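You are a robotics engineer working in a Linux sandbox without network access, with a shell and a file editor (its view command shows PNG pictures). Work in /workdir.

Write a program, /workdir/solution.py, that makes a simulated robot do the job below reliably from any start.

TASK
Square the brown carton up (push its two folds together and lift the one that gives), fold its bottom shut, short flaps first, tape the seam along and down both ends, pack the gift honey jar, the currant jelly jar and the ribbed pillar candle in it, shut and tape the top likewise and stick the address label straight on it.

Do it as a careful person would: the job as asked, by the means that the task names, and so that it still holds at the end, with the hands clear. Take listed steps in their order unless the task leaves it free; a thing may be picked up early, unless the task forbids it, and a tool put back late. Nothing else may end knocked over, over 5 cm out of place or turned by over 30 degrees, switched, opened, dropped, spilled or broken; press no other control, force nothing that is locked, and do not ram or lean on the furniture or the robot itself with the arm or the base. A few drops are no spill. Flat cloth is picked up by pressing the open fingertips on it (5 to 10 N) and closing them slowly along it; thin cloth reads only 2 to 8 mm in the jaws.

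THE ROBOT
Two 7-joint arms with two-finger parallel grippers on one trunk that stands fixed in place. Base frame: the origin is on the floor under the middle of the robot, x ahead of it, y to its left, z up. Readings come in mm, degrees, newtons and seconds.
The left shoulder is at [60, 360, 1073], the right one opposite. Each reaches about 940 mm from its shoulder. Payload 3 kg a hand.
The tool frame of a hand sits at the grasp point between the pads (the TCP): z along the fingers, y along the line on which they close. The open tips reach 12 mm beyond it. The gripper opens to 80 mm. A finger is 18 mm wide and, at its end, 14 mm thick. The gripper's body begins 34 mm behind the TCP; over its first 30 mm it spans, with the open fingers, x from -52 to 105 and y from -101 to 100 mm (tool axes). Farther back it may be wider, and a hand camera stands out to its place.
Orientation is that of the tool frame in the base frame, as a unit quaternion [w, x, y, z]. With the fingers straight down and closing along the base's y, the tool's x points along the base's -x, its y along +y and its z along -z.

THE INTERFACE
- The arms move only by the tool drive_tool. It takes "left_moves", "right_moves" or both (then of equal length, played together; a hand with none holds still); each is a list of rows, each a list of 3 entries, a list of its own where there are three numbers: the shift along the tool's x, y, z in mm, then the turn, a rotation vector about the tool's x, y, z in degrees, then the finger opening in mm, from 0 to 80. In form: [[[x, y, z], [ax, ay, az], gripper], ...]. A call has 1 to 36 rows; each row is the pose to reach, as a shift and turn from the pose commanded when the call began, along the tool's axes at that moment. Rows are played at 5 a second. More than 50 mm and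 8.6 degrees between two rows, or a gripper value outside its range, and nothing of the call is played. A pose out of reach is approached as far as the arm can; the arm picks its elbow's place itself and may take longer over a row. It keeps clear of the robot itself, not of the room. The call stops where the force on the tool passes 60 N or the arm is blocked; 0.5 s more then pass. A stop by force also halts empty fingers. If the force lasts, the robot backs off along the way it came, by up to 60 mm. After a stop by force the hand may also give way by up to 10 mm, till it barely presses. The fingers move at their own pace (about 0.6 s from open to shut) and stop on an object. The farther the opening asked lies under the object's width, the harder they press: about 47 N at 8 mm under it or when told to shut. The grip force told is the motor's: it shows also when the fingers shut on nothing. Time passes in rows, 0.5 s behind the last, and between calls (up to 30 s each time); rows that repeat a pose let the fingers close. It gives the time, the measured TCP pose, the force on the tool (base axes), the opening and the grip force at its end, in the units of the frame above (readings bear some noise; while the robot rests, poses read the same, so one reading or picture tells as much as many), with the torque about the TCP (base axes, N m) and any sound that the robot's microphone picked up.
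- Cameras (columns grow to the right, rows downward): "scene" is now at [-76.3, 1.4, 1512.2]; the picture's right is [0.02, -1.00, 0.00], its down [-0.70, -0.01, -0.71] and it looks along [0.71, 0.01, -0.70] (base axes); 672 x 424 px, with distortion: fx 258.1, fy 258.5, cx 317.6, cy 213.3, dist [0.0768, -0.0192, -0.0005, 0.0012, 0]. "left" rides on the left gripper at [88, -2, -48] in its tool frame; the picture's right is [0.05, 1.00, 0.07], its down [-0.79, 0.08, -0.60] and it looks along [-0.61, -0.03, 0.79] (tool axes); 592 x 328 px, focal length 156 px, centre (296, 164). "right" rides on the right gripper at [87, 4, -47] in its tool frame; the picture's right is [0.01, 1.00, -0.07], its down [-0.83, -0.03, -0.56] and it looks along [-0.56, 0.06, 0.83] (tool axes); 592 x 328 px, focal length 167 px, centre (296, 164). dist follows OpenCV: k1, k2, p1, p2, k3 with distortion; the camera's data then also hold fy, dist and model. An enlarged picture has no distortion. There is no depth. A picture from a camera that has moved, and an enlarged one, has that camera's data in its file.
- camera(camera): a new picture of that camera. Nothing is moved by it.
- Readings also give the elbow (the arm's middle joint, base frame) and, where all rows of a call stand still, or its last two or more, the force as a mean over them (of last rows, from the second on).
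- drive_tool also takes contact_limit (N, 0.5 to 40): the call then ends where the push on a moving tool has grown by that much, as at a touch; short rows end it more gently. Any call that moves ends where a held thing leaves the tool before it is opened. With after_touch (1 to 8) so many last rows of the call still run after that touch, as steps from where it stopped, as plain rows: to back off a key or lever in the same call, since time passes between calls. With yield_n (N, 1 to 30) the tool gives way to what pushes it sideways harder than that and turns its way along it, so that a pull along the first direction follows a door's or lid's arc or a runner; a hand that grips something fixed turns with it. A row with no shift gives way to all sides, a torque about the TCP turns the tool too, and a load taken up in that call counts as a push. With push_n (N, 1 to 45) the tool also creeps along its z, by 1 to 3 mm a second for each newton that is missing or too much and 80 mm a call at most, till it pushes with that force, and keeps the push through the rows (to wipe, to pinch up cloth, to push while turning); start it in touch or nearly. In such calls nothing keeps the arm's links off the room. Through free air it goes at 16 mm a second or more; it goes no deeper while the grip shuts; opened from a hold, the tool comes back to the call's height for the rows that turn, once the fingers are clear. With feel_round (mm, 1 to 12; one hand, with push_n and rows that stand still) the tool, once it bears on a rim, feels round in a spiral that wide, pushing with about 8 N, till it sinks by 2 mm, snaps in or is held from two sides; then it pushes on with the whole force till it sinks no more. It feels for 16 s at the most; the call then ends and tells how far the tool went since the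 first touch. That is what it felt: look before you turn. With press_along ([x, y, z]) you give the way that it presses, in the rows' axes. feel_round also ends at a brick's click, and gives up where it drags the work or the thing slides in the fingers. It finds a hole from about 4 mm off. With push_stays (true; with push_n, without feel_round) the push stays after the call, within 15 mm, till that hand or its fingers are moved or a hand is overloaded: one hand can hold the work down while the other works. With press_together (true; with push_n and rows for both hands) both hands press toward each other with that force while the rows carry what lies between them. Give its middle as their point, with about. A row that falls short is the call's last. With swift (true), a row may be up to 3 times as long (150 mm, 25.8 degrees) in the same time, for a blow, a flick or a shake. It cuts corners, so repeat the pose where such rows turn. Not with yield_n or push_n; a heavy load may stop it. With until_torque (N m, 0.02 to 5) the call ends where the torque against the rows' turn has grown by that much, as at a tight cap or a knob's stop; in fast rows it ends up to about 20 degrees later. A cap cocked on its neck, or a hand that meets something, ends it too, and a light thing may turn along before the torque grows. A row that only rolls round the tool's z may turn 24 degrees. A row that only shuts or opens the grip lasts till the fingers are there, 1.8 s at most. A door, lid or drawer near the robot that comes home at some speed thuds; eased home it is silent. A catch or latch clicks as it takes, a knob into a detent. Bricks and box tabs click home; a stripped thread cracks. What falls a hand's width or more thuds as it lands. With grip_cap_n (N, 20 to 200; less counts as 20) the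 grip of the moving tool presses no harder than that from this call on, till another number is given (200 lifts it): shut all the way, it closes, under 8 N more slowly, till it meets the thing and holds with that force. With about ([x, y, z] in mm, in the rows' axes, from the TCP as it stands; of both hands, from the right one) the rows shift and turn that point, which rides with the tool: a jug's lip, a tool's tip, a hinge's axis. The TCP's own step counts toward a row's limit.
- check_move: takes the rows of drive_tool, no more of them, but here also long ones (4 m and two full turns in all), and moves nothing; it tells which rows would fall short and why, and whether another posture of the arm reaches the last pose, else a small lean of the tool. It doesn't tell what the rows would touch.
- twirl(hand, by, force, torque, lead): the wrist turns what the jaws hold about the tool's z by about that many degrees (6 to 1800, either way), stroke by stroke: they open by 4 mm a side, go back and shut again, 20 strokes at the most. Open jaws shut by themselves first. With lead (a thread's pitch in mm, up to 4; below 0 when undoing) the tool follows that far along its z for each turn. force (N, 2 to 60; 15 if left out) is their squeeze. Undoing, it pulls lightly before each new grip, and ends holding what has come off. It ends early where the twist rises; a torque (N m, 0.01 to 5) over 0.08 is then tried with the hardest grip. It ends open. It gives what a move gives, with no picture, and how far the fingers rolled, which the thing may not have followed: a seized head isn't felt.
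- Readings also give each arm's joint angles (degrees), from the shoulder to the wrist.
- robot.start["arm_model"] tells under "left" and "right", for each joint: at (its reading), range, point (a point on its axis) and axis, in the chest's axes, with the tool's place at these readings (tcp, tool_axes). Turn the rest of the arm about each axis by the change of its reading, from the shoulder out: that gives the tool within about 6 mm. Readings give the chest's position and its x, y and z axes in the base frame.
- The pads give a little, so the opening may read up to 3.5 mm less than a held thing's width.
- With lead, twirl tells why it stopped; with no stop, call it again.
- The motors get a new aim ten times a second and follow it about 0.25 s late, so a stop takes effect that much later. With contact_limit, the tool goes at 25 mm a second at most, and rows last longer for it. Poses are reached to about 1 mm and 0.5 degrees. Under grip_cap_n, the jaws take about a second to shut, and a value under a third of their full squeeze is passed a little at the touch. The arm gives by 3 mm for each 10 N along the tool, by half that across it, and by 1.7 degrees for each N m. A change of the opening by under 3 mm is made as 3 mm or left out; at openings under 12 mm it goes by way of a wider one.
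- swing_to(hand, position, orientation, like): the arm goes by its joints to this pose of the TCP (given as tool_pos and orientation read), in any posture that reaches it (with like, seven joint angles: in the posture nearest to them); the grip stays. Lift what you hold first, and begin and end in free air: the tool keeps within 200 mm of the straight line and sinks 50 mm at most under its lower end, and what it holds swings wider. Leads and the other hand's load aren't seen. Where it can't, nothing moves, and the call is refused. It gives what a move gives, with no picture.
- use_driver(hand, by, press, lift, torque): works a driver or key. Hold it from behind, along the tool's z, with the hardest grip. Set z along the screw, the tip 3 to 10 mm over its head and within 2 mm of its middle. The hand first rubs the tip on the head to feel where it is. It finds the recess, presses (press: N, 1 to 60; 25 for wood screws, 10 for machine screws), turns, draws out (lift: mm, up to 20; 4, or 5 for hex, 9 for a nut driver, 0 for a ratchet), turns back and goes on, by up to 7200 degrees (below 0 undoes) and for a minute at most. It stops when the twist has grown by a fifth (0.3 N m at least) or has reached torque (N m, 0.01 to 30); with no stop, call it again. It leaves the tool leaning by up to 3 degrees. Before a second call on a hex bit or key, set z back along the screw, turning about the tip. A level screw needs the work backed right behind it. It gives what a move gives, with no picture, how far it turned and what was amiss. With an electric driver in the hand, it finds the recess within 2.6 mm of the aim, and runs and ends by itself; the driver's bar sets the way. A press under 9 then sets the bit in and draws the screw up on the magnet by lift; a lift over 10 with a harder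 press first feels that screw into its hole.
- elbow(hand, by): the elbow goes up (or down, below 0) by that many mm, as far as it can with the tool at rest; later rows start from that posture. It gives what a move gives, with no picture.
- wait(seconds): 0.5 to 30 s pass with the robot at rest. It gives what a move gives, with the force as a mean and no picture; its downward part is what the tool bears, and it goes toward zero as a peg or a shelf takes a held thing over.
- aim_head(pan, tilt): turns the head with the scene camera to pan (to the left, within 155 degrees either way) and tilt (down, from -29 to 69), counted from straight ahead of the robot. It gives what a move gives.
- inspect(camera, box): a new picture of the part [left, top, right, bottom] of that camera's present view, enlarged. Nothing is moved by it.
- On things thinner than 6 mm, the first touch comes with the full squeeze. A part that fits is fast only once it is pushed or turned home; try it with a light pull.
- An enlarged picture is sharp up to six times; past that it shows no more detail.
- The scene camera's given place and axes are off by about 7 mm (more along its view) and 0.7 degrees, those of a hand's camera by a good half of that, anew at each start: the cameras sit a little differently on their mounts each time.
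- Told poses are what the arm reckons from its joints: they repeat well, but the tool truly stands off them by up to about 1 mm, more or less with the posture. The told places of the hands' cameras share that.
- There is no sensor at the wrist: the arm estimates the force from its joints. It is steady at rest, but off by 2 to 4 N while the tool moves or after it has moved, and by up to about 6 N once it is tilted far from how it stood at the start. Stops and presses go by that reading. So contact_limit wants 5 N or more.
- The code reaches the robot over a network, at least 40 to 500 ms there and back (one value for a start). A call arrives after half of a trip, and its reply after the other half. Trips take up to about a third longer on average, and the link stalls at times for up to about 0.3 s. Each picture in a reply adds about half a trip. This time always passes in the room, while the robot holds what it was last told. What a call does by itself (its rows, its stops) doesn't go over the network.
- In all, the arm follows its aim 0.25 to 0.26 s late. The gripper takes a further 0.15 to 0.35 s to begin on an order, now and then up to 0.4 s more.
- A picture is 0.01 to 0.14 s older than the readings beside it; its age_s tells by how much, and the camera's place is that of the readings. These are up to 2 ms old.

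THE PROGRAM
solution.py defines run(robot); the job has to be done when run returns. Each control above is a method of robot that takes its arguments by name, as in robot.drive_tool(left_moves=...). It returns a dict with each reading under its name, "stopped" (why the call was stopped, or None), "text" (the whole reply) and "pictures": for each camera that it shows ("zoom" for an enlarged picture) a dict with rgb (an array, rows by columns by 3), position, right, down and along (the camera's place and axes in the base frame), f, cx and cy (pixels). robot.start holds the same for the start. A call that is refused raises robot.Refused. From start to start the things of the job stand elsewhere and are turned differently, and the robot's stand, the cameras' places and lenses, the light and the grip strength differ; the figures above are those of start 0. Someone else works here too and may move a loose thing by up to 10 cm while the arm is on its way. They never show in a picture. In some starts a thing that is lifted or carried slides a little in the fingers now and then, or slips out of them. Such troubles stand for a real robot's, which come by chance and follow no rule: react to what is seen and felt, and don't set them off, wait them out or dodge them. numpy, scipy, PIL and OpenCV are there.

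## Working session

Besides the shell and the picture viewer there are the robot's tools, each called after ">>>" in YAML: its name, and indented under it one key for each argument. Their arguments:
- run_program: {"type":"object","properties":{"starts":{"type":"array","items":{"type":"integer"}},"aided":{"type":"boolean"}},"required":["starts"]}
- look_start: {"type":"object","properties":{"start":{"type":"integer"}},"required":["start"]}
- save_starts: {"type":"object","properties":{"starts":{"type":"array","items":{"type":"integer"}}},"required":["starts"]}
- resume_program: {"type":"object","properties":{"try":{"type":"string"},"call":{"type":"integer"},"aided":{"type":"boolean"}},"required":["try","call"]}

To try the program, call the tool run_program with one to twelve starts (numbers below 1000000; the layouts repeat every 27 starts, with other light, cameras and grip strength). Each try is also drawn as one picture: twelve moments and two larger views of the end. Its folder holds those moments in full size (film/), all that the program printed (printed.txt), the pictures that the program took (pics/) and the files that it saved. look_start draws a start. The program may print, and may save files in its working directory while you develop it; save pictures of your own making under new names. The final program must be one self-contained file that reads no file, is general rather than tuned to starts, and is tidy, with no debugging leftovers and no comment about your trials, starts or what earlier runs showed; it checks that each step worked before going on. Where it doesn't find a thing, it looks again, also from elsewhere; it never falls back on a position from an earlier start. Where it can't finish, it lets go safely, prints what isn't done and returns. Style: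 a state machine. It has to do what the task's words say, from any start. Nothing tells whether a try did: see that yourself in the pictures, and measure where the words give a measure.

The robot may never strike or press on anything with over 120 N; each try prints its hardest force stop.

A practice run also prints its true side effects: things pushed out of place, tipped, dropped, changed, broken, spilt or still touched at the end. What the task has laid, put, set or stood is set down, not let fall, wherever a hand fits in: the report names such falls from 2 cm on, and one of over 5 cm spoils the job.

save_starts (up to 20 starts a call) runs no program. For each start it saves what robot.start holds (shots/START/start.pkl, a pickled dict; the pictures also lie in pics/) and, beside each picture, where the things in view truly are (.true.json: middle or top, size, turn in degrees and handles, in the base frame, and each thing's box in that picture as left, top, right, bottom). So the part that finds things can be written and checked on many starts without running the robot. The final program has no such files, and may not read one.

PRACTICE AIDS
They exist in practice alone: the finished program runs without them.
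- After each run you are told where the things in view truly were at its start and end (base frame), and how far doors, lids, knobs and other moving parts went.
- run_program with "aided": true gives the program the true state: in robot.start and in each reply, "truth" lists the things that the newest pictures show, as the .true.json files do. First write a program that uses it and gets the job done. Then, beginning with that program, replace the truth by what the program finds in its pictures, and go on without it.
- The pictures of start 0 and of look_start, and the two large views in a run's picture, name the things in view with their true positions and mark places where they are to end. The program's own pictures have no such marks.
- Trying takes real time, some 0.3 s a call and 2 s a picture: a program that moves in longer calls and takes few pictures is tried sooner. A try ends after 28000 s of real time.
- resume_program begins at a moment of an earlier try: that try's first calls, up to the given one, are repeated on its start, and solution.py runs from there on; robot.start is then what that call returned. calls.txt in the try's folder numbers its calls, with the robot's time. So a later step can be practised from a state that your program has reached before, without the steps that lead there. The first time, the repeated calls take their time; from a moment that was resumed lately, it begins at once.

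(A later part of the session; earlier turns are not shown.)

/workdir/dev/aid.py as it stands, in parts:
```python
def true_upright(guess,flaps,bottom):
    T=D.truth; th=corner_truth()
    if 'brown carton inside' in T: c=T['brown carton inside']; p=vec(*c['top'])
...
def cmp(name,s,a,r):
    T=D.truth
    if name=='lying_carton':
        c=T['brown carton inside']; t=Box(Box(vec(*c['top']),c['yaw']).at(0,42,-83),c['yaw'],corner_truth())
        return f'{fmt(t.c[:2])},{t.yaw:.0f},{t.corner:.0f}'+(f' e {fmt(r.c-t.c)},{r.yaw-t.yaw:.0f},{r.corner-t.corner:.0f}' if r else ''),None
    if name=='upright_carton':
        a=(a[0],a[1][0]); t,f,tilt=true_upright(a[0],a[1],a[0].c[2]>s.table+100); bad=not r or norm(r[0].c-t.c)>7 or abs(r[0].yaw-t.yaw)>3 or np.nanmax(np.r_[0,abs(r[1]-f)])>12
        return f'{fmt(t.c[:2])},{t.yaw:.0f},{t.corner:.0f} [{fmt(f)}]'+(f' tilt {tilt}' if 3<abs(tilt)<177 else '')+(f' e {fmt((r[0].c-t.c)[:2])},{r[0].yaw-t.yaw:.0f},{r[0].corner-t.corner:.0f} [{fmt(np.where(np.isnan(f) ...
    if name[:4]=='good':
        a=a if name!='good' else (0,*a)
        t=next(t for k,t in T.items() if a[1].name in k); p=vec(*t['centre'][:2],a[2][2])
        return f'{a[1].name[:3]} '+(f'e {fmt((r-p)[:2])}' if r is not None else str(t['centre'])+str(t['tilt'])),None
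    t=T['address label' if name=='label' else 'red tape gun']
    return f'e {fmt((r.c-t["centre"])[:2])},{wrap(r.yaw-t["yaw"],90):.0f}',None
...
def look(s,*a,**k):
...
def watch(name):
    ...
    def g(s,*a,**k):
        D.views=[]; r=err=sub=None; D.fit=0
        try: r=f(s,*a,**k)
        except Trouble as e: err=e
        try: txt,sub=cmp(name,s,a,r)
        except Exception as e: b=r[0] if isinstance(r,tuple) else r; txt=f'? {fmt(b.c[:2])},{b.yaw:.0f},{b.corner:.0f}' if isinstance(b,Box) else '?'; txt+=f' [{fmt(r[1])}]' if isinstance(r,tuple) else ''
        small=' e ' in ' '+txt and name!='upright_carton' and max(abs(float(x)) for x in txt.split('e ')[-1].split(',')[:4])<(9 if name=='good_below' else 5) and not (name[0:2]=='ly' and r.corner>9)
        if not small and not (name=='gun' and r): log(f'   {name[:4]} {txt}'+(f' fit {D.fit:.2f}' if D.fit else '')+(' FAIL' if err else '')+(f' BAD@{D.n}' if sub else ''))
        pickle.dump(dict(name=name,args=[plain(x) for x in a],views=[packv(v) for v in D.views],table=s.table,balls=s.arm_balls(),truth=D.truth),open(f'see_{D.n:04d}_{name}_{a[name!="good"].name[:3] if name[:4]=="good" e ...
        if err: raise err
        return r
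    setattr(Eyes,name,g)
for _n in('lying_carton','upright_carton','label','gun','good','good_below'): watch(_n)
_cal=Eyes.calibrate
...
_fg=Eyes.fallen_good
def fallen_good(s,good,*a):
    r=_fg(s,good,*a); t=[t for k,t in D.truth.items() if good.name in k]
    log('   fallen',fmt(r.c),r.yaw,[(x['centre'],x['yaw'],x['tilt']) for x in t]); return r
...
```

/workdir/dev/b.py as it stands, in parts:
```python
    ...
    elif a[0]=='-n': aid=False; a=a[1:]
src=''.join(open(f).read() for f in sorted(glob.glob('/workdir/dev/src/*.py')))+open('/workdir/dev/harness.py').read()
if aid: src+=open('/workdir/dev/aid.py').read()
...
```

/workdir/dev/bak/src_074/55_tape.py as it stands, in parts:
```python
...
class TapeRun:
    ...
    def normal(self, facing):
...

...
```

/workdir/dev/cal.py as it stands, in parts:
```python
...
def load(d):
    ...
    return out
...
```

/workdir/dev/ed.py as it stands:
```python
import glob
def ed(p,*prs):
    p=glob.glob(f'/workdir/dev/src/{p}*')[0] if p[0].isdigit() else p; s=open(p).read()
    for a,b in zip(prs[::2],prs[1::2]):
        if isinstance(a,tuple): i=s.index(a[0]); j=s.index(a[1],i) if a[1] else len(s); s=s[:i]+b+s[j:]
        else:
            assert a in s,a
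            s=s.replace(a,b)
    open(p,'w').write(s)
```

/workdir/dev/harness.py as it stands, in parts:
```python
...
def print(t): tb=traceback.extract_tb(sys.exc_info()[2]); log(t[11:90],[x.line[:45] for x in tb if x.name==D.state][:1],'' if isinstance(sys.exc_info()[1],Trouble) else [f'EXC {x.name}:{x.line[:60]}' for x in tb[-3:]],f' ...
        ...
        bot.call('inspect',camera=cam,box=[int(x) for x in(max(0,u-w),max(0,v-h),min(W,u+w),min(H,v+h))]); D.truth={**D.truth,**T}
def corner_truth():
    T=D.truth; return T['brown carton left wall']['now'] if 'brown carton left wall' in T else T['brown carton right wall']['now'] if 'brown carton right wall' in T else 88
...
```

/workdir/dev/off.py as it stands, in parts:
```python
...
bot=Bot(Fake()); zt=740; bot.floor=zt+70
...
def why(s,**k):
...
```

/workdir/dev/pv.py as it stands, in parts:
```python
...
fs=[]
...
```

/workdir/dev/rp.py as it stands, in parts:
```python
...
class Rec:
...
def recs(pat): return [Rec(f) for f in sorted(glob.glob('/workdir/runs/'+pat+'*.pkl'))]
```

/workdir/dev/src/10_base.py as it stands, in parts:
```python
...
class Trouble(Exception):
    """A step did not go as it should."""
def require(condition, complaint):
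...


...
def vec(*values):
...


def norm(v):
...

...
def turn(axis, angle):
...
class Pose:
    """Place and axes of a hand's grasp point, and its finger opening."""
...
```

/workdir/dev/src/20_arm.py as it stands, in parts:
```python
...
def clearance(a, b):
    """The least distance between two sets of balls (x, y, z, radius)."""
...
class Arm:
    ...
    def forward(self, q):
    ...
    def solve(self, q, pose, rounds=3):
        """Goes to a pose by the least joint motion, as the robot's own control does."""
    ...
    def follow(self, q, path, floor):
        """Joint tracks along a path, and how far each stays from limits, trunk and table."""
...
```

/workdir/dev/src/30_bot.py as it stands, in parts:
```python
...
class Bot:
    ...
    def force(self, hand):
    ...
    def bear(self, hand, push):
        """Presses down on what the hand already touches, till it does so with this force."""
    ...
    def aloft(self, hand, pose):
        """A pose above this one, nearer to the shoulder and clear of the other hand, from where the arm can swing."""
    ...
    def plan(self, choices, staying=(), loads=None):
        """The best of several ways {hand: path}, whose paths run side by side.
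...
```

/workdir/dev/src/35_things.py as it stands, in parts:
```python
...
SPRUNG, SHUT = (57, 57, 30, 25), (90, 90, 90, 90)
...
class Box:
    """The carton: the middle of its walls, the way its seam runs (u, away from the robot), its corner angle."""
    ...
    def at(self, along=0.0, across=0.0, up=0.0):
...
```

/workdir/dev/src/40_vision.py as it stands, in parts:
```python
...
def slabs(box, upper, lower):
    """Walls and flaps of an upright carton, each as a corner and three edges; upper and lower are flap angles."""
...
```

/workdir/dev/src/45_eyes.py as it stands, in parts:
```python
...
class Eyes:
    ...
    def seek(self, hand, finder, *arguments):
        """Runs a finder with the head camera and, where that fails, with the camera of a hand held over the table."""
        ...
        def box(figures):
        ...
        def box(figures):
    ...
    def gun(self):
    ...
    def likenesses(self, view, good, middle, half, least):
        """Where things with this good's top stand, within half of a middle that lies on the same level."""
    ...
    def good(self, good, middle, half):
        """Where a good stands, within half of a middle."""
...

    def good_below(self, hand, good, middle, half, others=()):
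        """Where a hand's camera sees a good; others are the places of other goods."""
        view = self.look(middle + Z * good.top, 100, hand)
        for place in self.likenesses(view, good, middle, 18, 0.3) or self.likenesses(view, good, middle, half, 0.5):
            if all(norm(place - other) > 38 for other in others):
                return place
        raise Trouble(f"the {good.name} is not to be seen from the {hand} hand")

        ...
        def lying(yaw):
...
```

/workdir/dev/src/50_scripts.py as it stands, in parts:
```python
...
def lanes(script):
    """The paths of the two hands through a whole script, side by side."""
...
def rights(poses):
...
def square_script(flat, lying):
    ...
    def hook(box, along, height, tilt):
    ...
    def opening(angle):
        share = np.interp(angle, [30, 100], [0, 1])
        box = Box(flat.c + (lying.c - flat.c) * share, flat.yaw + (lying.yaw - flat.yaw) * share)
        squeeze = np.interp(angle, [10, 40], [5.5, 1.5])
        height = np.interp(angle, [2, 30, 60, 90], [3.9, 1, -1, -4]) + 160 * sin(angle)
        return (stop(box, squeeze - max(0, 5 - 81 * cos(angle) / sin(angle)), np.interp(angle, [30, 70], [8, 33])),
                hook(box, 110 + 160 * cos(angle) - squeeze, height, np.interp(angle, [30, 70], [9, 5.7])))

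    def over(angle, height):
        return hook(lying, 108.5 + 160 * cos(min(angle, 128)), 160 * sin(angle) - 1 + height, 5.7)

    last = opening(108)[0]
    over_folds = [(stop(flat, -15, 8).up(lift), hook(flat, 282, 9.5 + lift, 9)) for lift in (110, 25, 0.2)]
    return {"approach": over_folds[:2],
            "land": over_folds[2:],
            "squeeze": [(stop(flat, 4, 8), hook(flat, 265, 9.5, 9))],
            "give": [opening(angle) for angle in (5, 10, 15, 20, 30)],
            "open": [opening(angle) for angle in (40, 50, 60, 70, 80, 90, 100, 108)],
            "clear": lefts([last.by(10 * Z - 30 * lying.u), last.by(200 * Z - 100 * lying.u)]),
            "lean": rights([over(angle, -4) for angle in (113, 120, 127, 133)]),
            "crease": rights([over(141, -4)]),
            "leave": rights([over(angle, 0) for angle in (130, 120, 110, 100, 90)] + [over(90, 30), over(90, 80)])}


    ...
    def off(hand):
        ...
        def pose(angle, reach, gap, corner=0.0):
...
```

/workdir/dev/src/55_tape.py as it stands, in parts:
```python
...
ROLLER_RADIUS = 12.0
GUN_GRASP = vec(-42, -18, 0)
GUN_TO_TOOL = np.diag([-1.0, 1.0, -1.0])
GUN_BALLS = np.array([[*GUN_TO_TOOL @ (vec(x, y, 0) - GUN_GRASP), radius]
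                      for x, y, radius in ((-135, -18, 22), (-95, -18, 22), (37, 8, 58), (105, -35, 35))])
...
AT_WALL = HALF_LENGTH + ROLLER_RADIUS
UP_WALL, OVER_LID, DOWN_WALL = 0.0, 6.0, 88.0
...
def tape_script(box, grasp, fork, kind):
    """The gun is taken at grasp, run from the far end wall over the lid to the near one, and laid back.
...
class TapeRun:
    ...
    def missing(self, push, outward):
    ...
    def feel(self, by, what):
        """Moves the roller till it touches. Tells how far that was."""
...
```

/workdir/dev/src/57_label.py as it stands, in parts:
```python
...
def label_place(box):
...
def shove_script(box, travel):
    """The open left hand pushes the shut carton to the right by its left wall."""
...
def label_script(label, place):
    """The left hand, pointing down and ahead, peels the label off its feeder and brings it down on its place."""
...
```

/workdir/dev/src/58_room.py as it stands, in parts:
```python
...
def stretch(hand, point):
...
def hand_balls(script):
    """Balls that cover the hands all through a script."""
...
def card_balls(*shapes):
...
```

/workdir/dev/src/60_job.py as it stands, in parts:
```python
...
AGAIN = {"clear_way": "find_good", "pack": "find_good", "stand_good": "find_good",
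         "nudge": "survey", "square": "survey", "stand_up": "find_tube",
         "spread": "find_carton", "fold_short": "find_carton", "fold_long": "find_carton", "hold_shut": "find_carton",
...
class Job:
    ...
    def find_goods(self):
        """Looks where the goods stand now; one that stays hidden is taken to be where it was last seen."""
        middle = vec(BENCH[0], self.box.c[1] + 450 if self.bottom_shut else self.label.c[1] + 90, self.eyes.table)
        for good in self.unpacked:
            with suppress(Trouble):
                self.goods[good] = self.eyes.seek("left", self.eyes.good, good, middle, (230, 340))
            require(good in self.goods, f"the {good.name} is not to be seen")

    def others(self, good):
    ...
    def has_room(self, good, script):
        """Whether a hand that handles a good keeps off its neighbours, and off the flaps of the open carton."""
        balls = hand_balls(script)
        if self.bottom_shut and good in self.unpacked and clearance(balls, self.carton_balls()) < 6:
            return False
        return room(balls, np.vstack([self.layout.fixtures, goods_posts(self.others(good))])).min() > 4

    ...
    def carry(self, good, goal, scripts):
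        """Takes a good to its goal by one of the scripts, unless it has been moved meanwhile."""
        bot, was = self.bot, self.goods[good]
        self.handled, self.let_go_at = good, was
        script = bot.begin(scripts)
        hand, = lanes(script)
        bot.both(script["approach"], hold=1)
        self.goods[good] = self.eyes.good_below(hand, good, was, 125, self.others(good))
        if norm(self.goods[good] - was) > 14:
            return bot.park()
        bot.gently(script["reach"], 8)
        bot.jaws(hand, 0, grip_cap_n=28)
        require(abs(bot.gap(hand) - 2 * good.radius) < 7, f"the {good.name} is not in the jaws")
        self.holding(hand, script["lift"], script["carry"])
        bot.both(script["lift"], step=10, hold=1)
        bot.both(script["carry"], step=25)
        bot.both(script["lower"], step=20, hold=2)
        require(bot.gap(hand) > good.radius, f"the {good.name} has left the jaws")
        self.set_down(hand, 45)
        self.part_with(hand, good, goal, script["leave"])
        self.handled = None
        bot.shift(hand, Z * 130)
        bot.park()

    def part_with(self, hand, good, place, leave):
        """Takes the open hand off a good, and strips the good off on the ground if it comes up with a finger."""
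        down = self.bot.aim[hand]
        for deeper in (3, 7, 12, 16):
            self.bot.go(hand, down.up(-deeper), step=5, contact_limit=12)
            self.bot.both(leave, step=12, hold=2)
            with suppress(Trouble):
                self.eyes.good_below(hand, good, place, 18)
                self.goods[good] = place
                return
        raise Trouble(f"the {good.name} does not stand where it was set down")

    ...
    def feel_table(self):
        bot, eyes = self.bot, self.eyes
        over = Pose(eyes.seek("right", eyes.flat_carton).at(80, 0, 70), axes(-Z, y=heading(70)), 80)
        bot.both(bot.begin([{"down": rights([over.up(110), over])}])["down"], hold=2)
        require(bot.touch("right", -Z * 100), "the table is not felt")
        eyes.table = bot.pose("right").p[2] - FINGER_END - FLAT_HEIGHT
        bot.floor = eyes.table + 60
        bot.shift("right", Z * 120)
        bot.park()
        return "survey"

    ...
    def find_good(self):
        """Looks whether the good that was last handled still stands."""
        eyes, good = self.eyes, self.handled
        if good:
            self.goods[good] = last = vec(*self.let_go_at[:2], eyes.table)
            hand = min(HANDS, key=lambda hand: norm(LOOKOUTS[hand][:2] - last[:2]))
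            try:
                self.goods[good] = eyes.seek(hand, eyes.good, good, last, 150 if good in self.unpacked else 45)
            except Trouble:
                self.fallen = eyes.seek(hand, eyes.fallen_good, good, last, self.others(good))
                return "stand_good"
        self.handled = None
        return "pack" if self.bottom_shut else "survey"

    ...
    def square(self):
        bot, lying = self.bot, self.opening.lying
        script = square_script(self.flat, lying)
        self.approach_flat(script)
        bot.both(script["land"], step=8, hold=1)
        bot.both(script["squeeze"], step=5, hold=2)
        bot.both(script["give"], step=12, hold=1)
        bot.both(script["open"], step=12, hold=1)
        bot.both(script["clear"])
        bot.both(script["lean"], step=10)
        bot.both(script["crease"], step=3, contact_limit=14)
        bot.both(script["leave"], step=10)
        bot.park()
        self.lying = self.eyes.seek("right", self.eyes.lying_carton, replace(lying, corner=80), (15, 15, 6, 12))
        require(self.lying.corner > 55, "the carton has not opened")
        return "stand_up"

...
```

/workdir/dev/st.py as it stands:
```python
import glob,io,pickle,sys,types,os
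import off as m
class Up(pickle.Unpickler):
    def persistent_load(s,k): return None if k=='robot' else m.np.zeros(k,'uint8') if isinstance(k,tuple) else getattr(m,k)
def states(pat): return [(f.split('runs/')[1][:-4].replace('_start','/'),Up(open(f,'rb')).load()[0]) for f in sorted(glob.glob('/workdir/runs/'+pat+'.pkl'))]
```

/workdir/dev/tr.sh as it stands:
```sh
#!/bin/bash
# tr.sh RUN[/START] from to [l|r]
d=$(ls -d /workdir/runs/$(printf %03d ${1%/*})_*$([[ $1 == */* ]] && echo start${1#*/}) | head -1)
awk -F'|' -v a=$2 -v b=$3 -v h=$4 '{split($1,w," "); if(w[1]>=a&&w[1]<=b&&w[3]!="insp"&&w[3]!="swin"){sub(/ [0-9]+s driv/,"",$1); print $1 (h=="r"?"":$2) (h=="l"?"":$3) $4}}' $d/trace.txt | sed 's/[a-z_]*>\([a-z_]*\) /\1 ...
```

```bash
cd /workdir/dev; cat > e1.py <<'EOF'
from ed import ed
ed('50','[3.9, 1, -1, -4]','[3.3, 1, -1, -4]','hook(flat, 282, 9.5 + lift, 9)','hook(flat, 282, 8.9 + lift, 9)','hook(flat, 265, 9.5, 9)','hook(flat, 265, 8.9, 9)')
ed('60','''"the table is not felt")
''','''"the table is not felt")
        bot.bear("right", 12)
''','"square": "survey"','"square": "feel_table"',
'require(self.lying.corner > 55, "the carton has not opened")','require(55 < self.lying.corner < 105 and abs(self.lying.yaw - lying.yaw) < 25, "the carton has not opened")',
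'''                self.goods[good] = eyes.seek(hand, eyes.good, good, last, 150 if good in self.unpacked else 45)
            except Trouble:
                self.fallen = eyes.seek(hand, eyes.fallen_good, good, last, self.others(good))
                return "stand_good"
''','''                half = 150 if good in self.unpacked else 45
                self.goods[good] = eyes.seek(hand, eyes.good_near, good, last, half, self.others(good))
            except Trouble:
                self.fallen = eyes.seek(hand, eyes.fallen_good, good, last, self.others(good))
                self.goods[good] = self.fallen.at(up=-good.body)
                if good in self.unpacked:
                    return "stand_good"
''',
'if self.bottom_shut and good in self.unpacked and clearance','if self.bottom_shut and good in self.unpacked and clearance',
'''        self.goods[good] = self.eyes.good_below(hand, good, was, 125, self.others(good))
''','''        with suppress(Trouble):
            self.goods[good] = self.eyes.good_near(good, was, 125, self.others(good), hand)
''','self.eyes.good_below(hand, good, place, 18)','self.eyes.good_near(good, place, 18, (), hand)')
ed('45',('    def good_below','    def fallen_good'),'''    def good_near(self, good, middle, half, others, camera=None):
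        """Where a good stands that was last at middle; others are the places of the other goods."""
        view = self.look(middle + Z * good.top, max(100, half - 25), camera)
        for place in self.likenesses(view, good, middle, 18, 0.3) or self.likenesses(view, good, middle, half, 0.55):
            if all(norm(place - other) > 38 for other in others):
                return place
        raise Trouble(f"the {good.name} is not to be seen where it was")

''')
ed('aid.py',"a=a if name!='good' else (0,*a)","a=(0,*a)","name=='good_below'","name=='good_near'",'a[name!="good"]','a[0]',"'good_below'): watch","'good_near'): watch")
EOF
python e1.py; cat tgood.py rp.py; ./tr.sh 87/4 256 262 r; ./tr.sh 87/4 328 331 r;  ./tr.sh 87/4 395 402 r; sed -n '260p' ../runs/087_start4/calls.txt | cut -c1-300
```

```text
from rp import *
from multiprocessing import Pool
def one(f):
    r=Rec(f); a=r.args if r.name=='good' else r.args[1:]; good,middle=a[:2]; v=r.view
    t=[t for k,t in r.T.items() if good.name in k]
    if not t: return None
    t=t[0]; p=vec(*t['centre'][:2],middle[2])
    def sc(top): return next((round(float(l),2) for l in np.arange(1,0,-.02) if round_tops(v,(top+Z*good.top)[None],good.radius,COLOURED[good],l)),0)
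    L=r.e.likenesses(v,good,middle,(240,340) if r.name=='good' else 125,0.25)
    G=[vec(*x['centre'][:2],middle[2]) for k,x in r.T.items() if any(g.name in k for g in GOODS)]
    true=max([sc(q) for q in L if norm(q-p)<12]+[0]); false=max([sc(q) for q in L if min(norm(q-g) for g in G)>25]+[0])
    got=r()
    return r.tag,r.name,t['tilt'],true,false,None if got is None else round(norm(got-p),1)
if __name__=='__main__':
    fs=sorted(f for p in sys.argv[1:] for f in glob.glob(f'/workdir/runs/{p}/see_*_good*.pkl'))
    R=[x for x in Pool(8).map(one,fs,8) if x]
    for name in('good','good_below'):
        S=[x for x in R if x[1]==name]; A=np.array([x[3:5] for x in S]); np.set_printoptions(precision=2)
        print(name,len(S),'true pct',np.percentile(A[:,0],[2,5,10,50]),'false pct',np.percentile(A[:,1],[50,90,98,100]),'err',np.percentile([x[5] for x in S if x[5] is not None],[50,90,98]))
    print(*[f'{x[0]} {x[2:]};' for x in R if x[5] is None or x[5]>8 or x[3]<.55 or x[4]>.5])
"""replay of recorded finder calls"""
from sv import *
def mkview(P):
    v=View(dict(P,rgb=cv2.imdecode(P['rgb'],1)),np.zeros(6)); v.axes=P['axes']; v.eye=P['eye']; return v
def unplain(x):
    if isinstance(x,tuple) and len(x) and isinstance(x[0],str): return mkview(x[1]) if x[0]=='V' else Box(*x[1:]) if x[0]=='B' else next(g for g in GOODS if g.name==x[1])
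    return x
class Rec:
    def __init__(s,f):
        s.f=f; d=pickle.load(open(f,'rb')); s.name=d['name']; s.args=[unplain(x) for x in d['args']]; s.views=[mkview(v) for v in d['views']]; s.T=d['truth']; s.balls=d['balls']
        s.e=e=Eyes.__new__(Eyes); e.table=d['table']; e.arm_balls=lambda:s.balls; s.view=next((x for x in s.args if isinstance(x,View)),None) or s.views[0]; s.tag=f.split('runs/')[1].replace('_start','/').replace('see_','')[:-4]
    def __call__(s,*a):
        it=iter(s.views+s.views[-1:]*50); s.e.look=lambda *a,**k:next(it)
        try: return getattr(s.e,s.name)(*(a or s.args))
        except Trouble: return None
def recs(pat): return [Rec(f) for f in sorted(glob.glob('/workdir/runs/'+pat+'*.pkl'))]
256 roll_to r* 669,-134,1130 F6,4,-6 T0.3,0,0.4 g21.8/61 
257 roll_to r* 639,-121,1129 F6,6,-7 T0.4,0.1,0.3 g21.8/62 
258 roll_to r* 609,-108,1126 F7,4,-4 T0.2,0.2,0.4 g21.8/62 
259 descend r* 578,-94,1151 F6,6,-6 T0.3,0.1,0.2 g21.8/61 
260 descend r* 464,-45,1119 F5,5,-5 T0.3,0.3,0.2 g21.8/61 right hand out of reach, approached as far as the arm can: row 15 (row 15: joint 6 at its end (1 is at the shoulder); short by 5.0 mm and 1.0 degrees)
261 523s wait back_off r 464,-44,1119 F5,4,-5 T0.3,0.3,0.2 g21.8/60 
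262 put_back r* 748,-525,979 F1,4,-6 T-0.3,0.5,0 g21.8/61 
328 roll_to r* 612,-110,1118 F7,2,8 T0.3,0,0.4 g21.8/61 heard: rip
329 descend r* 580,-98,1123 F5,5,-6 T0.3,0.2,0.3 g21.8/61 heard: rip
330 descend r* 463,-47,1086 F5,6,-6 T0.2,0.3,0.3 g21.8/61 right hand out of reach, approached as far as the arm can: row 16 (row 16: joint 6 at its end (1 is at the shoulder); short by 5.0 mm and 2.0 degrees)
331 694s wait back_off r 463,-47,1086 F5,6,-5 T0.2,0.3,0.3 g21.8/60 
395 roll_to r* 673,-138,1118 F6,3,6 T0.4,0.1,0.3 g21.8/60 heard: rip
396 roll_to r* 642,-126,1118 F6,4,6 T0.5,0.1,0.2 g21.8/61 heard: rip
397 roll_to r* 612,-113,1118 F6,4,8 T0.2,0.2,0.3 g21.8/61 heard: rip
398 descend r* 580,-100,1124 F6,6,-7 T0.4,0.1,0.2 g21.8/61 heard: rip
399 descend r* 390,-19,954 F2,5,-6 T0.2,0.3,0.1 g21.8/60 
400 descend r* 390,-19,954 F2,5,-6 T0.2,0.3,0.1 g21.8/61 
401 tape>descend>touch r* 401,-24,954 F4,3,-7 T0.3,0.3,0.1 g21.8/61 heard: rip TOUCH
402 tape>descend>bear r 400,-24,954 F4,3,-7 T0.3,0.3,0.1 g21.8/61 
260 521.1 s drive_tool
```

```bash
cd /workdir/dev; ./tr.sh 87/4 216 258 r | grep -v "bear\|tape change"; echo; ./tr.sh 87/4 292 304 r | grep -v bear;
```

```text
216 fetch_gun approach r* 780,-570,813 F2,2,-1 T-0.2,0.2,0.1 g63.6/0 
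217 gently reach r* 779,-570,768 F0,2,1 T-0.1,0,0.1 g63.6/0 
218 jaws r* 779,-570,768 F2,1,-1 T0.1,0.5,0.1 g21.8/62 
219 fetch_gun lift r* 779,-569,918 F3,1,-6 T-0.1,0.6,0 g21.8/61 
220 fetch_gun bring r* 643,-362,1044 F5,6,-6 T0.3,0.1,0.2 g21.8/60 
223 tape true up r* 690,-263,1044 F2,2,-6 T-0.1,0.2,0.1 g21.8/61 
224 tape rise r* 694,-276,1142 F3,4,-8 T0.4,0.1,0.1 g21.8/61 
225 land r* 720,-221,1142 F3,4,-7 T0.3,0.1,0.1 g21.8/61 
226 tape>land>touch r* 721,-220,1124 F4,7,-6 T0.2,0.1,0.1 g21.8/61 TOUCH
230 climb r* 718,-222,1155 F5,6,-6 T0.2,0.2,0.1 g21.8/61 
231 climb r* 845,-212,1070 F6,4,-4 T0,0.2,0.4 g21.8/61 
232 climb r* 839,-209,1069 F5,5,-5 T0.3,0.2,0.3 g21.8/61 
233 climb r* 832,-207,1070 F9,3,-7 T0.1,-0.6,0.3 g21.8/61 heard: rip
234 climb r* 833,-208,1070 F10,3,-5 T-0.2,-0.8,0.2 g21.8/61 
235 climb r* 833,-208,1083 F11,3,-8 T-0.1,-0.9,0.2 g21.8/61 heard: rip
236 climb r* 833,-207,1098 F7,3,-9 T0,-0.9,-0.1 g21.8/61 
237 climb r* 831,-206,1112 F4,5,-6 T0.3,0,0.1 g21.8/61 heard: rip
238 climb r* 836,-207,1142 F4,4,-8 T0.4,0.1,0.2 g21.8/61 
239 land r* 786,-186,1155 F7,6,-6 T0.3,0.1,0.3 g21.8/61 
240 tape>land>touch r* 786,-186,1145 F4,5,-6 T0.2,0.2,0.2 g21.8/61 TOUCH
244 roll_to r* 784,-183,1143 F6,4,-6 T0.1,0.1,0.4 g21.8/60 
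245 roll_to r* 784,-184,1141 F4,4,-4 T0.1,0.3,0.2 g21.8/61 
246 roll_to r* 760,-173,1139 F7,5,-6 T0.3,0.1,0.5 g21.8/61 
252 roll_to r* 760,-173,1138 F4,4,-4 T0,0.2,0.2 g21.8/61 
253 roll_to r* 760,-173,1136 F5,4,-4 T0,0.1,0.3 g21.8/61 
254 roll_to r* 730,-161,1134 F4,3,-5 T0.2,0.2,0.2 g21.8/61 
255 roll_to r* 700,-147,1132 F6,4,-6 T0.5,0.1,0.3 g21.8/60 heard: snap
256 roll_to r* 669,-134,1130 F6,4,-6 T0.3,0,0.4 g21.8/61 
257 roll_to r* 639,-121,1129 F6,6,-7 T0.4,0.1,0.3 g21.8/62 
258 roll_to r* 609,-108,1126 F7,4,-4 T0.2,0.2,0.4 g21.8/62 

292 tape true up r* 692,-265,1046 F2,0,-5 T-0.1,0.3,0.2 g21.8/61 
293 tape rise r* 696,-279,1145 F3,3,-6 T0.2,0.1,0.1 g21.8/62 
294 land r* 722,-223,1144 F4,5,-6 T0.2,0.1,0.1 g21.8/61 
295 tape>land>touch r* 722,-224,1118 F4,4,-1 T0.3,0.2,0.2 g21.8/61 TOUCH
299 climb r* 721,-222,1144 F4,6,-7 T0.4,0.1,0 g21.8/61 
300 climb r* 846,-211,1058 F6,5,-3 T0,0.2,0.3 g21.8/61 
301 climb r* 841,-208,1058 F3,5,-6 T0.3,0.2,0.1 g21.8/61 
302 climb r* 835,-207,1057 F7,3,-6 T-0.1,-0.5,0 g21.8/61 heard: rip
303 climb r* 835,-208,1057 F10,4,-6 T-0.1,-0.8,0.1 g21.8/61 
304 climb r* 835,-208,1072 F9,2,-7 T-0.2,-0.9,0.1 g21.8/61 heard: rip
```

```bash
cd /workdir/dev; cat > t7.py <<'EOF'
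import glob,pickle,re,numpy as np
for d in sorted(glob.glob('/workdir/runs/08[67]_*')):
    L=open(d+'/trace.txt').read().split('\n'); o=[]
    def P(l):
        m=re.search(r'\| r\*? (\S+) F(\S+)',l); return np.array(eval(m[1])),np.array(eval(m[2]))
    for i,l in enumerate(L):
        if re.search('tape>(land|descend)>touch',l):
            (a,f),(b,g)=P(L[i-1]),P(l); w=np.array([0,0,1]) if 'land' in l else np.array([-.9,.44,0])
            k=i+1
            while 'bear' in L[k]: k+=1
            o.append(f'{(a-b)@w:.0f}/{(g-f)@w:.0f}'+(' ['+' '.join(f'{(P(x)[1]-f)@w:.0f}' for x in L[k:k+5])+'] |' if 'descend' in l else ''))
    if o: print(d[14:].replace('_start','/'),*o)
EOF
python t7.py
```

```text
(no output)
```

```bash
cd /workdir/dev; sed -i "s/'tape>(land|descend)>touch'/'(land|descend)>feel>touch'/" t7.py; python t7.py
```

```text
086/0 26/3 29/4 11/-1 [-1 2 4 8 7] |
086/1 26/3 16/3 12/0 [-0 2 4 5 6] | 25/4 18/3 7/2 [0 3 6 8 8] |
086/13 25/4
086/14 23/5 21/3 14/1 [1 6 6 6 5] | 28/5 21/4 15/-1 [0 1 4 5 7] |
086/17 28/4 28/3 12/-2 [-1 4 3 7 7] | 30/3 26/3 13/-0 [-0 -0 3 6 8] |
086/3 22/4 17/4 11/0 [1 5 5 5 9] |
087/10 25/5 21/5 13/-0 [-0 3 6 6 8] |
087/11 27/8 24/-2 17/-1 [-0 2 3 2 7] |
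087/12 28/4 26/4 13/0 [-0 3 4 8 7] |
087/13 26/3 28/5 12/1 [1 2 5 7 6] |
087/2 23/5 15/4 12/-3 [-3 0 3 6 5] | 26/4 15/4 11/4 [3 6 6 8 7] |
087/3 26/3 14/3 12/-1 [1 4 5 5 6] |
087/4 18/1 10/0 26/5 26/3 25/5 29/4 12/-3 [2 4 5 4 6] |
087/6 22/6 30/3 13/-0 [-0 4 4 6 8] | 27/4 28/5 12/1 [0 4 5 5 4] |
087/7 26/5 28/3 11/0 [2 5 5 6 9] | 30/3 27/5 11/1 [-1 2 5 9 5] |
087/9 27/5 27/4 12/1 [0 2 3 5 6] |
```

```bash
cd /workdir/dev; cat > e1.py <<'EOF'
from ed import ed
ed('55','''        self.tare, start = self.bot.force("right"), self.bot.pose("right").p
''','''        start = self.bot.pose("right").p
''','''        self.slid += 40 - ROLLER_RADIUS - self.feel(-Z * 60, "the lid")
''','''        self.tare, depth = self.bot.force("right"), 0
        for _ in range(4):
            depth += self.feel(-Z * (60 - depth), "the lid")
            if self.missing(2.5, Z) < 0:
                break
        self.slid += 40 - ROLLER_RADIUS - depth
''','''        self.along = self.feel(self.box.u * 30, "the near wall") - AT_WALL - 11 + 1
''','''        self.tare = self.bot.force("right")
        self.along = self.feel(self.box.u * 30, "the near wall") - AT_WALL - 11 + 2
''','''gun(-AT_WALL, 20), gun(-AT_WALL - 8, 0, DOWN_WALL),
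''','''*(gun(-AT_WALL - 10, 14, pitch) for pitch in (OVER_LID, 33, 60, DOWN_WALL)),
''')
EOF
python e1.py; cat > t7.py <<'EOF'
from st import *
import off
from off import *
from rp import recs
for n,j in states('087*/st_*_fetch_gun'):
    d,c=n.split('/st_'); c=int(c[:4]); R=[r for r in recs(d.replace('/','_start')+f'/see_{c+2:04d}_gun')]
    if not R or (d=='087/5' and c>254): continue
    r=R[0]; gun=r()
    if not gun: continue
    off.bot=j.bot
    grasp = Pose(gun.at(*GUN_GRASP[:2], 28), turn(Z, gun.yaw) @ GUN_TO_TOOL, 0)
    sc=[tape_script(j.box, grasp, j.bot.aim["left"], kind) for kind in (0, 1, -1)]
    k=dict(staying=["left"], loads={"right": GUN_BALLS})
    p=j.bot.plan([lanes(s) for s in sc],**k)
    print(d,c,grasp.p[:2],int(gun.yaw),int(stretch('right',grasp.p)),p.choice,why(sc[max(0,p.choice)],**k).replace('| left','L').replace('trunk','t'))
(n,j),=states('087_start6/st_0583_make_room'); off.bot=j.bot
for t in (20,60,100,140): print(t,j.box.c,why(shove_script(j.box,t)))
script = label_script(j.label, label_place(j.box)); box=j.box
hand = hand_balls({part: script[part] for part in ("approach", "reach")})
print([int(clearance(card_balls(slabs(replace(box, c=box.at(0, -travel)), SHUT, SHUT)), hand)) for travel in range(0,200,10)])
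EOF
python t7.py
```

```text
087/10 183 [ 739.9 -502.3] -15 694 0 12 L 35 (j4 35 @change2; t 64 @approach1) | right 12 (j5 12 @finish4; t 38 @back0) | apart 61 @start2 l7/end- hh 56
087/11 189 [ 805.1 -529.1] 18 764 0 15 L 40 (j4 40 @change2; t 60 @lift1) | right 15 (j4 15 @finish4; t 95 @finish4) | apart 71 @start2 l7/end- hh 67
087/12 158 [ 749.  -632.2] -51 740 0 9 L 39 (j4 41 @change2; t 39 @approach1) | right 9 (j4 9 @finish4; t 61 @finish5) | apart 70 @start2 l7/end- hh 65
087/12 173 [ 678.6 -634. ] -52 676 0 9 L 40 (j4 41 @change2; t 40 @aloft) | right 9 (j4 9 @finish4; t 60 @finish5) | apart 70 @start2 l7/end- hh 65
087/13 228 [ 706.5 -718.9] 27 739 0 8 L 24 (j4 33 @change2; t 24 @approach1) | right 8 (j4 8 @finish4; t 52 @back0) | apart 59 @start2 l7/end- hh 55
087/2 205 [ 706.9 -663.7] 7 714 0 10 L 45 (j4 45 @change2; t 65 @lift1) | right 10 (j4 10 @finish4; t 52 @finish5) | apart 66 @start2 l7/end- hh 61
087/2 452 [ 725.1 -656.6] 4 728 0 16 L 41 (j2 41 @finish4; t 52 @lift1) | right 16 (j5 17 @finish4; t 77 @finish4) | apart 66 @start2 l7/end- hh 61
087/3 192 [ 712.  -678.6] -41 725 0 10 L 35 (j4 43 @change2; t 35 @approach1) | right 10 (j5 10 @finish4; t 52 @back0) | apart 62 @start2 l7/end- hh 58
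087/4 209 [ 779.1 -568.8] -8 748 0 15 L 40 (j4 40 @change2; t 62 @start2) | right 15 (j4 15 @finish4; t 83 @finish4) | apart 60 @start2 l7/end- hh 56
087/4 278 [ 779.5 -569.8] -9 749 0 15 L 40 (j4 40 @change2; t 61 @reach0) | right 15 (j4 15 @finish4; t 85 @finish4) | apart 59 @start2 l7/end- hh 55
087/4 348 [ 779.  -568.6] -10 748 0 15 L 40 (j4 40 @change2; t 62 @rise1) | right 15 (j4 15 @finish4; t 86 @finish4) | apart 60 @start2 l7/end- hh 55
087/5 253 [ 788.1 -660.1] 28 787 0 -44 L 42 (j4 42 @change2; t 59 @reach0) | right -44 (j2 0 @finish4; t 68 @finish4) | apart 68 @start2 l7/end- hh 64
087/6 225 [ 695.5 -766.2] 3 754 0 10 L 30 (j4 30 @change2; t 50 @bring1) | right 10 (j4 10 @finish4; t 61 @finish5) | apart 67 @start2 l7/end- hh 63
087/6 496 [ 696.8 -761.8] 0 752 0 16 L 27 (j4 34 @lay0; t 27 @reach0) | right 16 (j4 16 @finish4; t 90 @finish4) | apart 62 @start2 l7/end- hh 58
087/7 211 [ 692.6 -625.2] 37 685 0 9 L 38 (j4 40 @change2; t 38 @start1) | right 9 (j5 9 @finish4; t 57 @back0) | apart 60 @start2 l7/end- hh 56
087/7 456 [ 692.8 -624.9] 35 686 1 17 L 24 (j4 40 @back2; t 24 @reach0) | right 17 (j5 17 @finish4; t 78 @finish4) | apart 67 @start2 l7/end- hh 63
087/9 160 [ 750.4 -460. ] 5 697 0 18 L 32 (j4 32 @change2; t 61 @lift0) | right 18 (j4 18 @finish4; t 102 @finish4) | apart 70 @start2 l7/end- hh 65
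20 [ 676.2 -180.8  796.9] 1 | left 1 (j4 1 @push1; trunk 54 @push1)
60 [ 676.2 -180.8  796.9] -8 | left -8 (j4 -7 @leave0; trunk 48 @leave1)
100 [ 676.2 -180.8  796.9] -19 | left -19 (j4 -7 @push1; trunk 40 @leave1)
140 [ 676.2 -180.8  796.9] -27 | left -27 (j4 -5 @leave0; trunk 32 @push1)
[-14, -7, -1, 2, 9, 17, 26, 35, 44, 54, 63, 73, 83, 93, 102, 112, 122, 132, 142, 152]
```

```bash
cd /workdir/dev; cat > t7.py <<'EOF'
from st import *
import off
from off import *
from rp import recs
(n,j),=states('087_start5/st_0253_fetch_gun'); off.bot=j.bot
gun=recs('087_start5/see_0255_gun')[0]()
k=dict(staying=["left"], loads={"right": GUN_BALLS})
print(j.box,j.bot.arms['right'].low,j.bot.arms['right'].high)
for dx in (0,10,20,30,60):
    grasp = Pose(gun.at(*GUN_GRASP[:2], 28)-X*dx, turn(Z, gun.yaw) @ GUN_TO_TOOL, 0)
    s=tape_script(j.box, grasp, j.bot.aim["left"], 0)
    print(dx,why(s,**k)); print('    ',why({a:rights([p for _,p in s[a]]) for a in ('approach','reach','lift')}))
import json
for n in range(20):
    for f in glob.glob(f'/workdir/shots/{n}/pics/*.true.json'):
        t=json.load(open(f)); t=t.get('things',t) if isinstance(t,dict) else t
        g=[x for x in t if x['name']=='red tape gun']
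        if g: b=Box(vec(*g[0]['centre']),g[0]['yaw']); print(n,b.c,b.yaw,int(stretch('right',b.at(-42,-18))),end='; '); break
EOF
python t7.py; grep -n "refus" ../runs/0[78]*/log.txt | cut -c1-300 | head
```

```text
Box(c=array([ 697. , -137.5,  876.3]), yaw=np.float64(-15.789727837972077), corner=np.float64(82.95953318457111)) [-164.  -99. -164.    6. -164.  -33. -209.] [164.  99. 164. 174. 164. 179. 119.]
0 -44 | left 42 (j4 42 @change2; trunk 59 @reach0) | right -44 (j2 0 @finish4; trunk 68 @finish4) | apart 68 @start2 l7/end- hh 64
     22 | right 22 (j4 22 @reach0; trunk 127 @aloft)
10 -272 | left 42 (j4 42 @change2; trunk 59 @reach0) | right -272 (j4 -22 @back3; trunk 57 @back0) | apart 68 @start2 l7/end- hh 64
     22 | right 28 (j4 28 @reach0; trunk 127 @aloft)
20 -308 | left 42 (j4 42 @change2; trunk 59 @reach0) | right -308 (j4 -22 @back3; trunk 55 @back0) | apart 68 @start2 l7/end- hh 64
     22 | right 33 (j4 33 @reach0; trunk 128 @aloft)
30 -16 | left 42 (j4 42 @change2; trunk 59 @reach0) | right -16 (j4 11 @finish4; trunk 37 @back0) | apart 68 @start2 l7/end- hh 64
     22 | right 38 (j2 38 @reach0; trunk 128 @aloft)
60 11 | left 42 (j4 42 @change2; trunk 59 @reach0) | right 11 (j4 11 @finish4; trunk 55 @back0) | apart 68 @start2 l7/end- hh 64
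     22 | right 44 (j2 44 @reach0; trunk 128 @aloft)
1 [ 704. -648.  773.] -39.0 660; 5 [ 818. -624.  777.] 28.0 788; 7 [ 716. -586.  777.] 40.0 689; 16 [ 690. -666.  777.] 10.0 678; 
```

```bash
cd /workdir/dev; for d in ../runs/087_*; do echo -n "${d##*start}: "; grep -B1 "^=fetch_gun" $d/log.txt | grep upri | cut -c8- | tr '\n' ';'; echo; done; python pv.py -c 3 -w 500 '087_start5/see_02[25]?_up' '087_start7/see_0210_up'
```

```text
0: 
10:  686,-143,-27,88 [90,90,90,90] tilt 90 e -1,-1,0,0 [-0,-0,1,1] fit 0.52;
11:  686,-152,-22,89 [90,nan,90,90] tilt 90 e 1,2,1,-0 [0,90,2,3] fit 0.52;
12:  663,-163,-26,89 [90,nan,90,90] tilt 90 e -0,1,1,-0 [0,90,1,4] fit 0.47;
13:  665,-185,-27,88 [90,90,90,90] tilt 90 e -1,1,0,0 [-0,0,0,1] fit 0.53;
2:  670,-147,-23,89 [90,nan,90,90] tilt 90 e -1,2,1,-1 [-0,90,2,2] fit 0.47; 662,-152,-29,92 [90,90,90,90] tilt 90 e -1,1,-0,1 [0,-0,0,3] fit 0.49;
3:  667,-142,-26,88 [90,nan,90,90] tilt 90 e 0,1,-0,0 [0,90,1,3] fit 0.48;
4:  685,-140,-23,88 [90,nan,90,90] tilt 90 e -1,-0,-1,0 [0,90,1,2] fit 0.54;
5:  694,-148,-22,88 [90,90,90,90] tilt 90 e 3,10,6,-6 [0,0,-1,-1] fit 0.54;
6:  678,-182,-26,91 [90,nan,90,90] tilt 90 e -0,0,0,-0 [-0,90,1,4] fit 0.51; 672,-178,-28,89 [90,nan,90,90] tilt 90 e -2,1,-0,0 [0,90,-3,2] fit 0.52;
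7:  671,-139,-27,88 [90,90,90,90] tilt 90 e 1,1,0,0 [0,-0,0,2] fit 0.45; 663,-154,-29,92 [90,nan,90,90] tilt 90 e -1,0,0,0 [0,90,0,1] fit 0.48;
9:  703,-149,-23,89 [90,nan,90,90] tilt 90 e 0,-0,1,-0 [0,90,3,1] fit 0.51;
```

View /tmp/m.png

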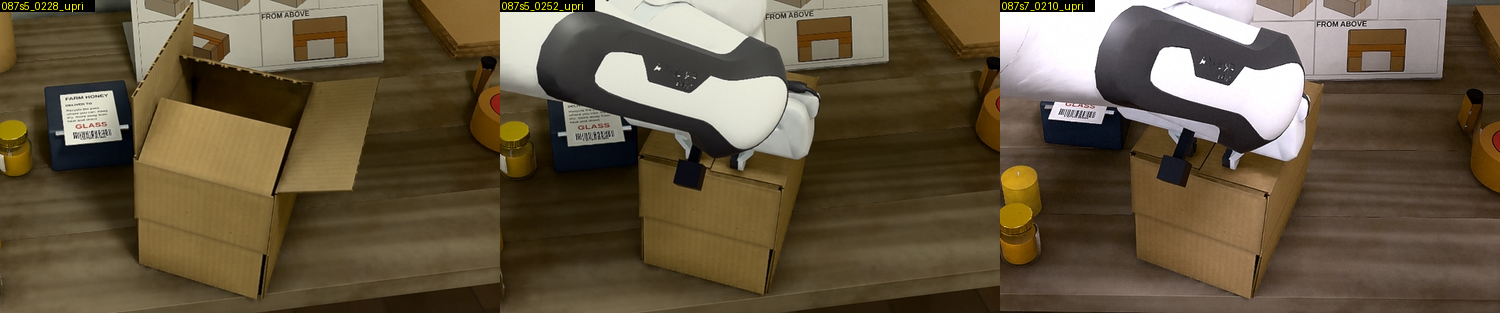

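```bash
cd /workdir/dev; sed -n '/^def search_slabs/,$p' src/40_vision.py; cat > e1.py <<'EOF'
from ed import ed
ed('45','''        doubts = (0.5, 0.5, 3, 3) if min(map(min, likely)) > 80 else (8, 8, 8, 8)
''','''        corner, doubts = guess.corner, (2, 8, 8, 8, 8)
        if min(map(min, likely)) > 80:
            corner, doubts = np.clip(corner, 88.7, 91.3), (0.7, 0.5, 0.5, 3, 3)
''','guess.yaw, guess.corner, *flaps) for flaps in likely],\n                              (9, 9, 2.5, 2, *doubts))','guess.yaw, corner, *flaps) for flaps in likely], (9, 9, 2.5, *doubts))')
EOF
python e1.py; cat > tup.py <<'EOF'
from rp import *
from multiprocessing import Pool
class D: truth={}
src=open('harness.py').read(); exec(src[src.index('def corner_truth'):src.index('def run')]); src=open('aid.py').read(); exec(src[:src.index('def cmp')])
def one(f):
    r=Rec(f); D.truth=r.T; g,likely=r.args
    if sys.argv[1]=='shut' and min(map(min,likely))<80: return
    try: t,fl,tilt=true_upright(g,likely[0],g.c[2]>r.e.table+100)
    except Exception: return
    got=r()
    if not got: return r.tag,[99]*5
    b=got[0]; return r.tag,[(b.at(113)-t.at(113))@t.v,(b.at(-113)-t.at(-113))@t.v,(b.c-t.c)@t.u,b.yaw-t.yaw,b.corner-t.corner]
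if __name__=='__main__':
    R=[x for x in Pool(2).map(one,sorted(f for p in sys.argv[2:] for f in glob.glob(f'/workdir/runs/{p}/see_*_upright*.pkl'))) if x]
    np.set_printoptions(precision=1); A=np.abs([x[1] for x in R]); print(len(R),'far v, near v, u, yaw, corner\n',np.percentile(A,[50,90,98],axis=0))
    for t,e in R:
        if np.abs(e[:3]).max()>6: print(t[:13],np.array(e))
EOF
time python tup.py shut '08[67]_*'
```

```text
def search_slabs(view, shape, guess, balls):
    """Rough figures for fit_slabs, with the first three (place and yaw) sought far from guess."""
    def tried(yaw):
        parts = shape((*guess[:2], yaw, *guess[3:]))
        score = support(view, edge_marks(parts), parts, balls, shifts)
        return score.max(), (*(guess[:2] + shifts[score.argmax(), :2]), yaw, *guess[3:])

    shifts = grid(np.zeros(3), 126, 7).reshape(-1, 3)
    return max(map(tried, guess[2] + np.arange(-80, 81, 4)))[1]
54 far v, near v, u, yaw, corner
 [[0.9 0.7 0.6 0.4 0.5]
 [2.3 1.6 2.9 0.8 1.1]
 [4.3 2.3 4.1 1.1 2.7]]
real	0m43.626s
user	1m21.781s
sys	0m0.437s
```

```bash
cd /workdir/dev; cat > t7.py <<'EOF'
from st import *
import off
from off import *
from rp import recs
(n,j),=states('087_start5/st_0253_fetch_gun'); off.bot=j.bot
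gun=recs('087_start5/see_0255_gun')[0]()
A=j.bot.arms['right']
def post(pose,N):
    q = A.at + np.random.default_rng(0).normal(0, 1, (N, 7)) * [50, 35, 60, 25, 80, 35, 80]
    q, miss = A.solve(np.clip(q, A.low + 5, A.high - 5), pose, 30)
    return q[miss < 1]
for yaw in (-18,-22,-26,-30):
  for dx in (0,30,60):
    grasp = Pose(gun.at(*GUN_GRASP[:2], 28)-X*dx, turn(Z, gun.yaw) @ GUN_TO_TOOL, 0)
    s=tape_script(Box(vec(694,-148,876),yaw), grasp, j.bot.aim["left"], 0)
    path=lanes(s)['right']; path=[j.bot.aloft('right',path[0])]+path
    o=[]
    for N in (70,600):
        q=post(path[0],N); tr,mg=A.follow(q,path,j.bot.floor); o+=[len(q),int(mg.max()),(mg>5).sum()]
    print(yaw,dx,o,q[mg.argmax()])
names=['aloft']+[f'{n}{i}' for n,part in s.items() for i in range(len(part))]
for a,b in zip(names,tr[mg.argmax()]): print(a,b,A.forward(b[None])[2][0,3])
EOF
python t7.py
```

```text
-18 0 [54, -44, np.int64(0), 485, -43, np.int64(0)] [ 22.4   7.5 -46.7 110.9   6.1  64.1 -55.3]
-18 30 [54, -330, np.int64(0), 486, -330, np.int64(0)] [100.5 -99.  -56.4 104.2 -91.3 124.6  -7.1]
-18 60 [54, -11, np.int64(0), 485, -1, np.int64(0)] [-48.2   5.8  24.9 110.9  -2.7  63.9 -50.9]
-22 0 [54, -94, np.int64(0), 485, -33, np.int64(0)] [ 52.2  35.3 -88.1 108.8  37.   73.7 -76.1]
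-22 30 [54, -7, np.int64(0), 486, -7, np.int64(0)] [  3.8   5.9 -28.  110.9   3.1  63.9 -54.1]
-22 60 [54, 15, np.int64(39), 485, 15, np.int64(347)] [ 81.2 -34.4 -92.3 108.9 -36.2  73.2 -28.3]
-26 0 [54, -94, np.int64(0), 485, -24, np.int64(0)] [ 52.1  32.7 -86.8 109.1  34.5  72.4 -74.5]
-26 30 [54, 5, np.int64(13), 486, 5, np.int64(99)] [-62.7   6.9  40.9 110.9  -5.   64.  -48.4]
-26 60 [54, 14, np.int64(39), 485, 15, np.int64(352)] [ 50.2  31.2 -86.  109.2  33.   71.6 -75.3]
-30 0 [54, -12, np.int64(0), 485, -11, np.int64(0)] [-29.3   5.3   7.1 110.9  -0.7  63.8 -50.5]
-30 30 [54, 7, np.int64(33), 486, 7, np.int64(277)] [-31.3   5.3   8.3 110.9  -0.9  63.8 -51.3]
-30 60 [54, 7, np.int64(34), 485, 7, np.int64(283)] [-35.    5.3  11.1 110.9  -1.1  63.8 -52. ]
aloft [-35.    5.3  11.1 110.9  -1.1  63.8 -52. ] [ 159.4 -409.9 1380.2]
approach0 [-31.2  41.9   9.4  78.7  -7.2  60.  -49.1] [ 299.5 -488.8 1254. ]
approach1 [-30.5  50.9   8.4  79.1  -8.4  50.6 -48.5] [ 321.9 -500.4 1208.8]
reach0 [-30.2  55.8   7.9  77.4  -8.9  47.4 -48.3] [ 331.6 -504.6 1182.8]
lift0 [-30.5  51.5   8.3  79.   -8.5  50.2 -48.5] [ 323.  -500.9 1206.1]
lift1 [-31.2  41.9   9.4  78.7  -7.3  60.  -49.1] [ 299.5 -488.9 1254. ]
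bring0 [-42.8   0.9  21.1 125.9  94.7  83.1  47. ] [ 140.5 -393.8 1387.9]
bring1 [-41.5  12.3  21.8 129.2  94.8  80.3  32.6] [ 186.9 -431.  1365.6]
true up0 [-33.2  17.7  27.6 122.4 102.9  68.9  31.7] [ 219.7 -418.5 1352. ]
rise0 [-34.1  16.9  27.  123.4 102.2  70.2  31.8] [ 215.5 -419.8 1354.1]
rise1 [-35.1   7.8  27.6 120.6 101.3  70.3  43.8] [ 176.7 -395.  1376.2]
start0 [-21.7  42.4  27.4  84.5  93.   56.2  80.8] [ 322.4 -423.5 1257.1]
start1 [-22.5  33.5  28.5  88.5  94.   55.2  55.6] [ 292.3 -413.4 1296.4]
start2 [-24.9  23.9  31.9 104.6 102.9  55.5  40.9] [ 252.7 -401.3 1333.6]
change0 [-24.9  23.9  31.9 104.6 102.9  55.5  40.9] [ 252.7 -401.3 1333.6]
change1 [-24.9  23.9  31.9 104.6 102.9  55.5  40.9] [ 252.7 -401.3 1333.6]
change2 [-24.9  23.9  31.9 104.6 102.9  55.5  40.9] [ 252.7 -401.3 1333.6]
change3 [-24.9  23.9  31.9 104.6 102.9  55.5  40.9] [ 252.7 -401.3 1333.6]
finish0 [-26.1  14.3  35.1 116.9 111.   56.5  36.1] [ 209.9 -380.5 1362.6]
finish1 [-23.9  -5.3  40.4 136.7 127.1  59.7  32.4] [ 112.6 -324.6 1393.5]
finish2 [-20.  -16.2  45.1 146.7 138.7  60.8   4.2] [  49.7 -293.9 1392.8]
finish3 [-19.  -18.1  54.2 153.9 151.5  63.2 -30. ] [  32.3 -279.5 1388.5]
finish4 [-27.5   0.8  66.1 155.8 156.8  67.6 -79.5] [ 128.5 -310.4 1388.6]
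finish5 [-26.1  24.   57.3 152.  148.1  67.3 -97.6] [ 242.9 -372.2 1343.5]
finish6 [-42.8 -14.3  68.6 148.9 143.1  67.5   2.1] [  76.3 -270.2 1386.7]
back0 [-32.5 -32.2  56.  146.7 139.4  64.9  23.1] [ -12.3 -232.7 1365.1]
back1 [-43.3 -25.7  38.4 147.  115.5  81.   34.7] [  38.  -268.6 1385.9]
back2 [-54.9   1.   33.3 125.9  94.6  83.   46.9] [ 140.  -394.8 1387.9]
back3 [-39.5  43.5  21.   78.4 -16.3  61.1 -44.5] [ 289.8 -511.  1249.3]
lay0 [-37.7  55.6  18.   77.7 -19.5  49.7 -43. ] [ 317.3 -526.2 1186.7]
```

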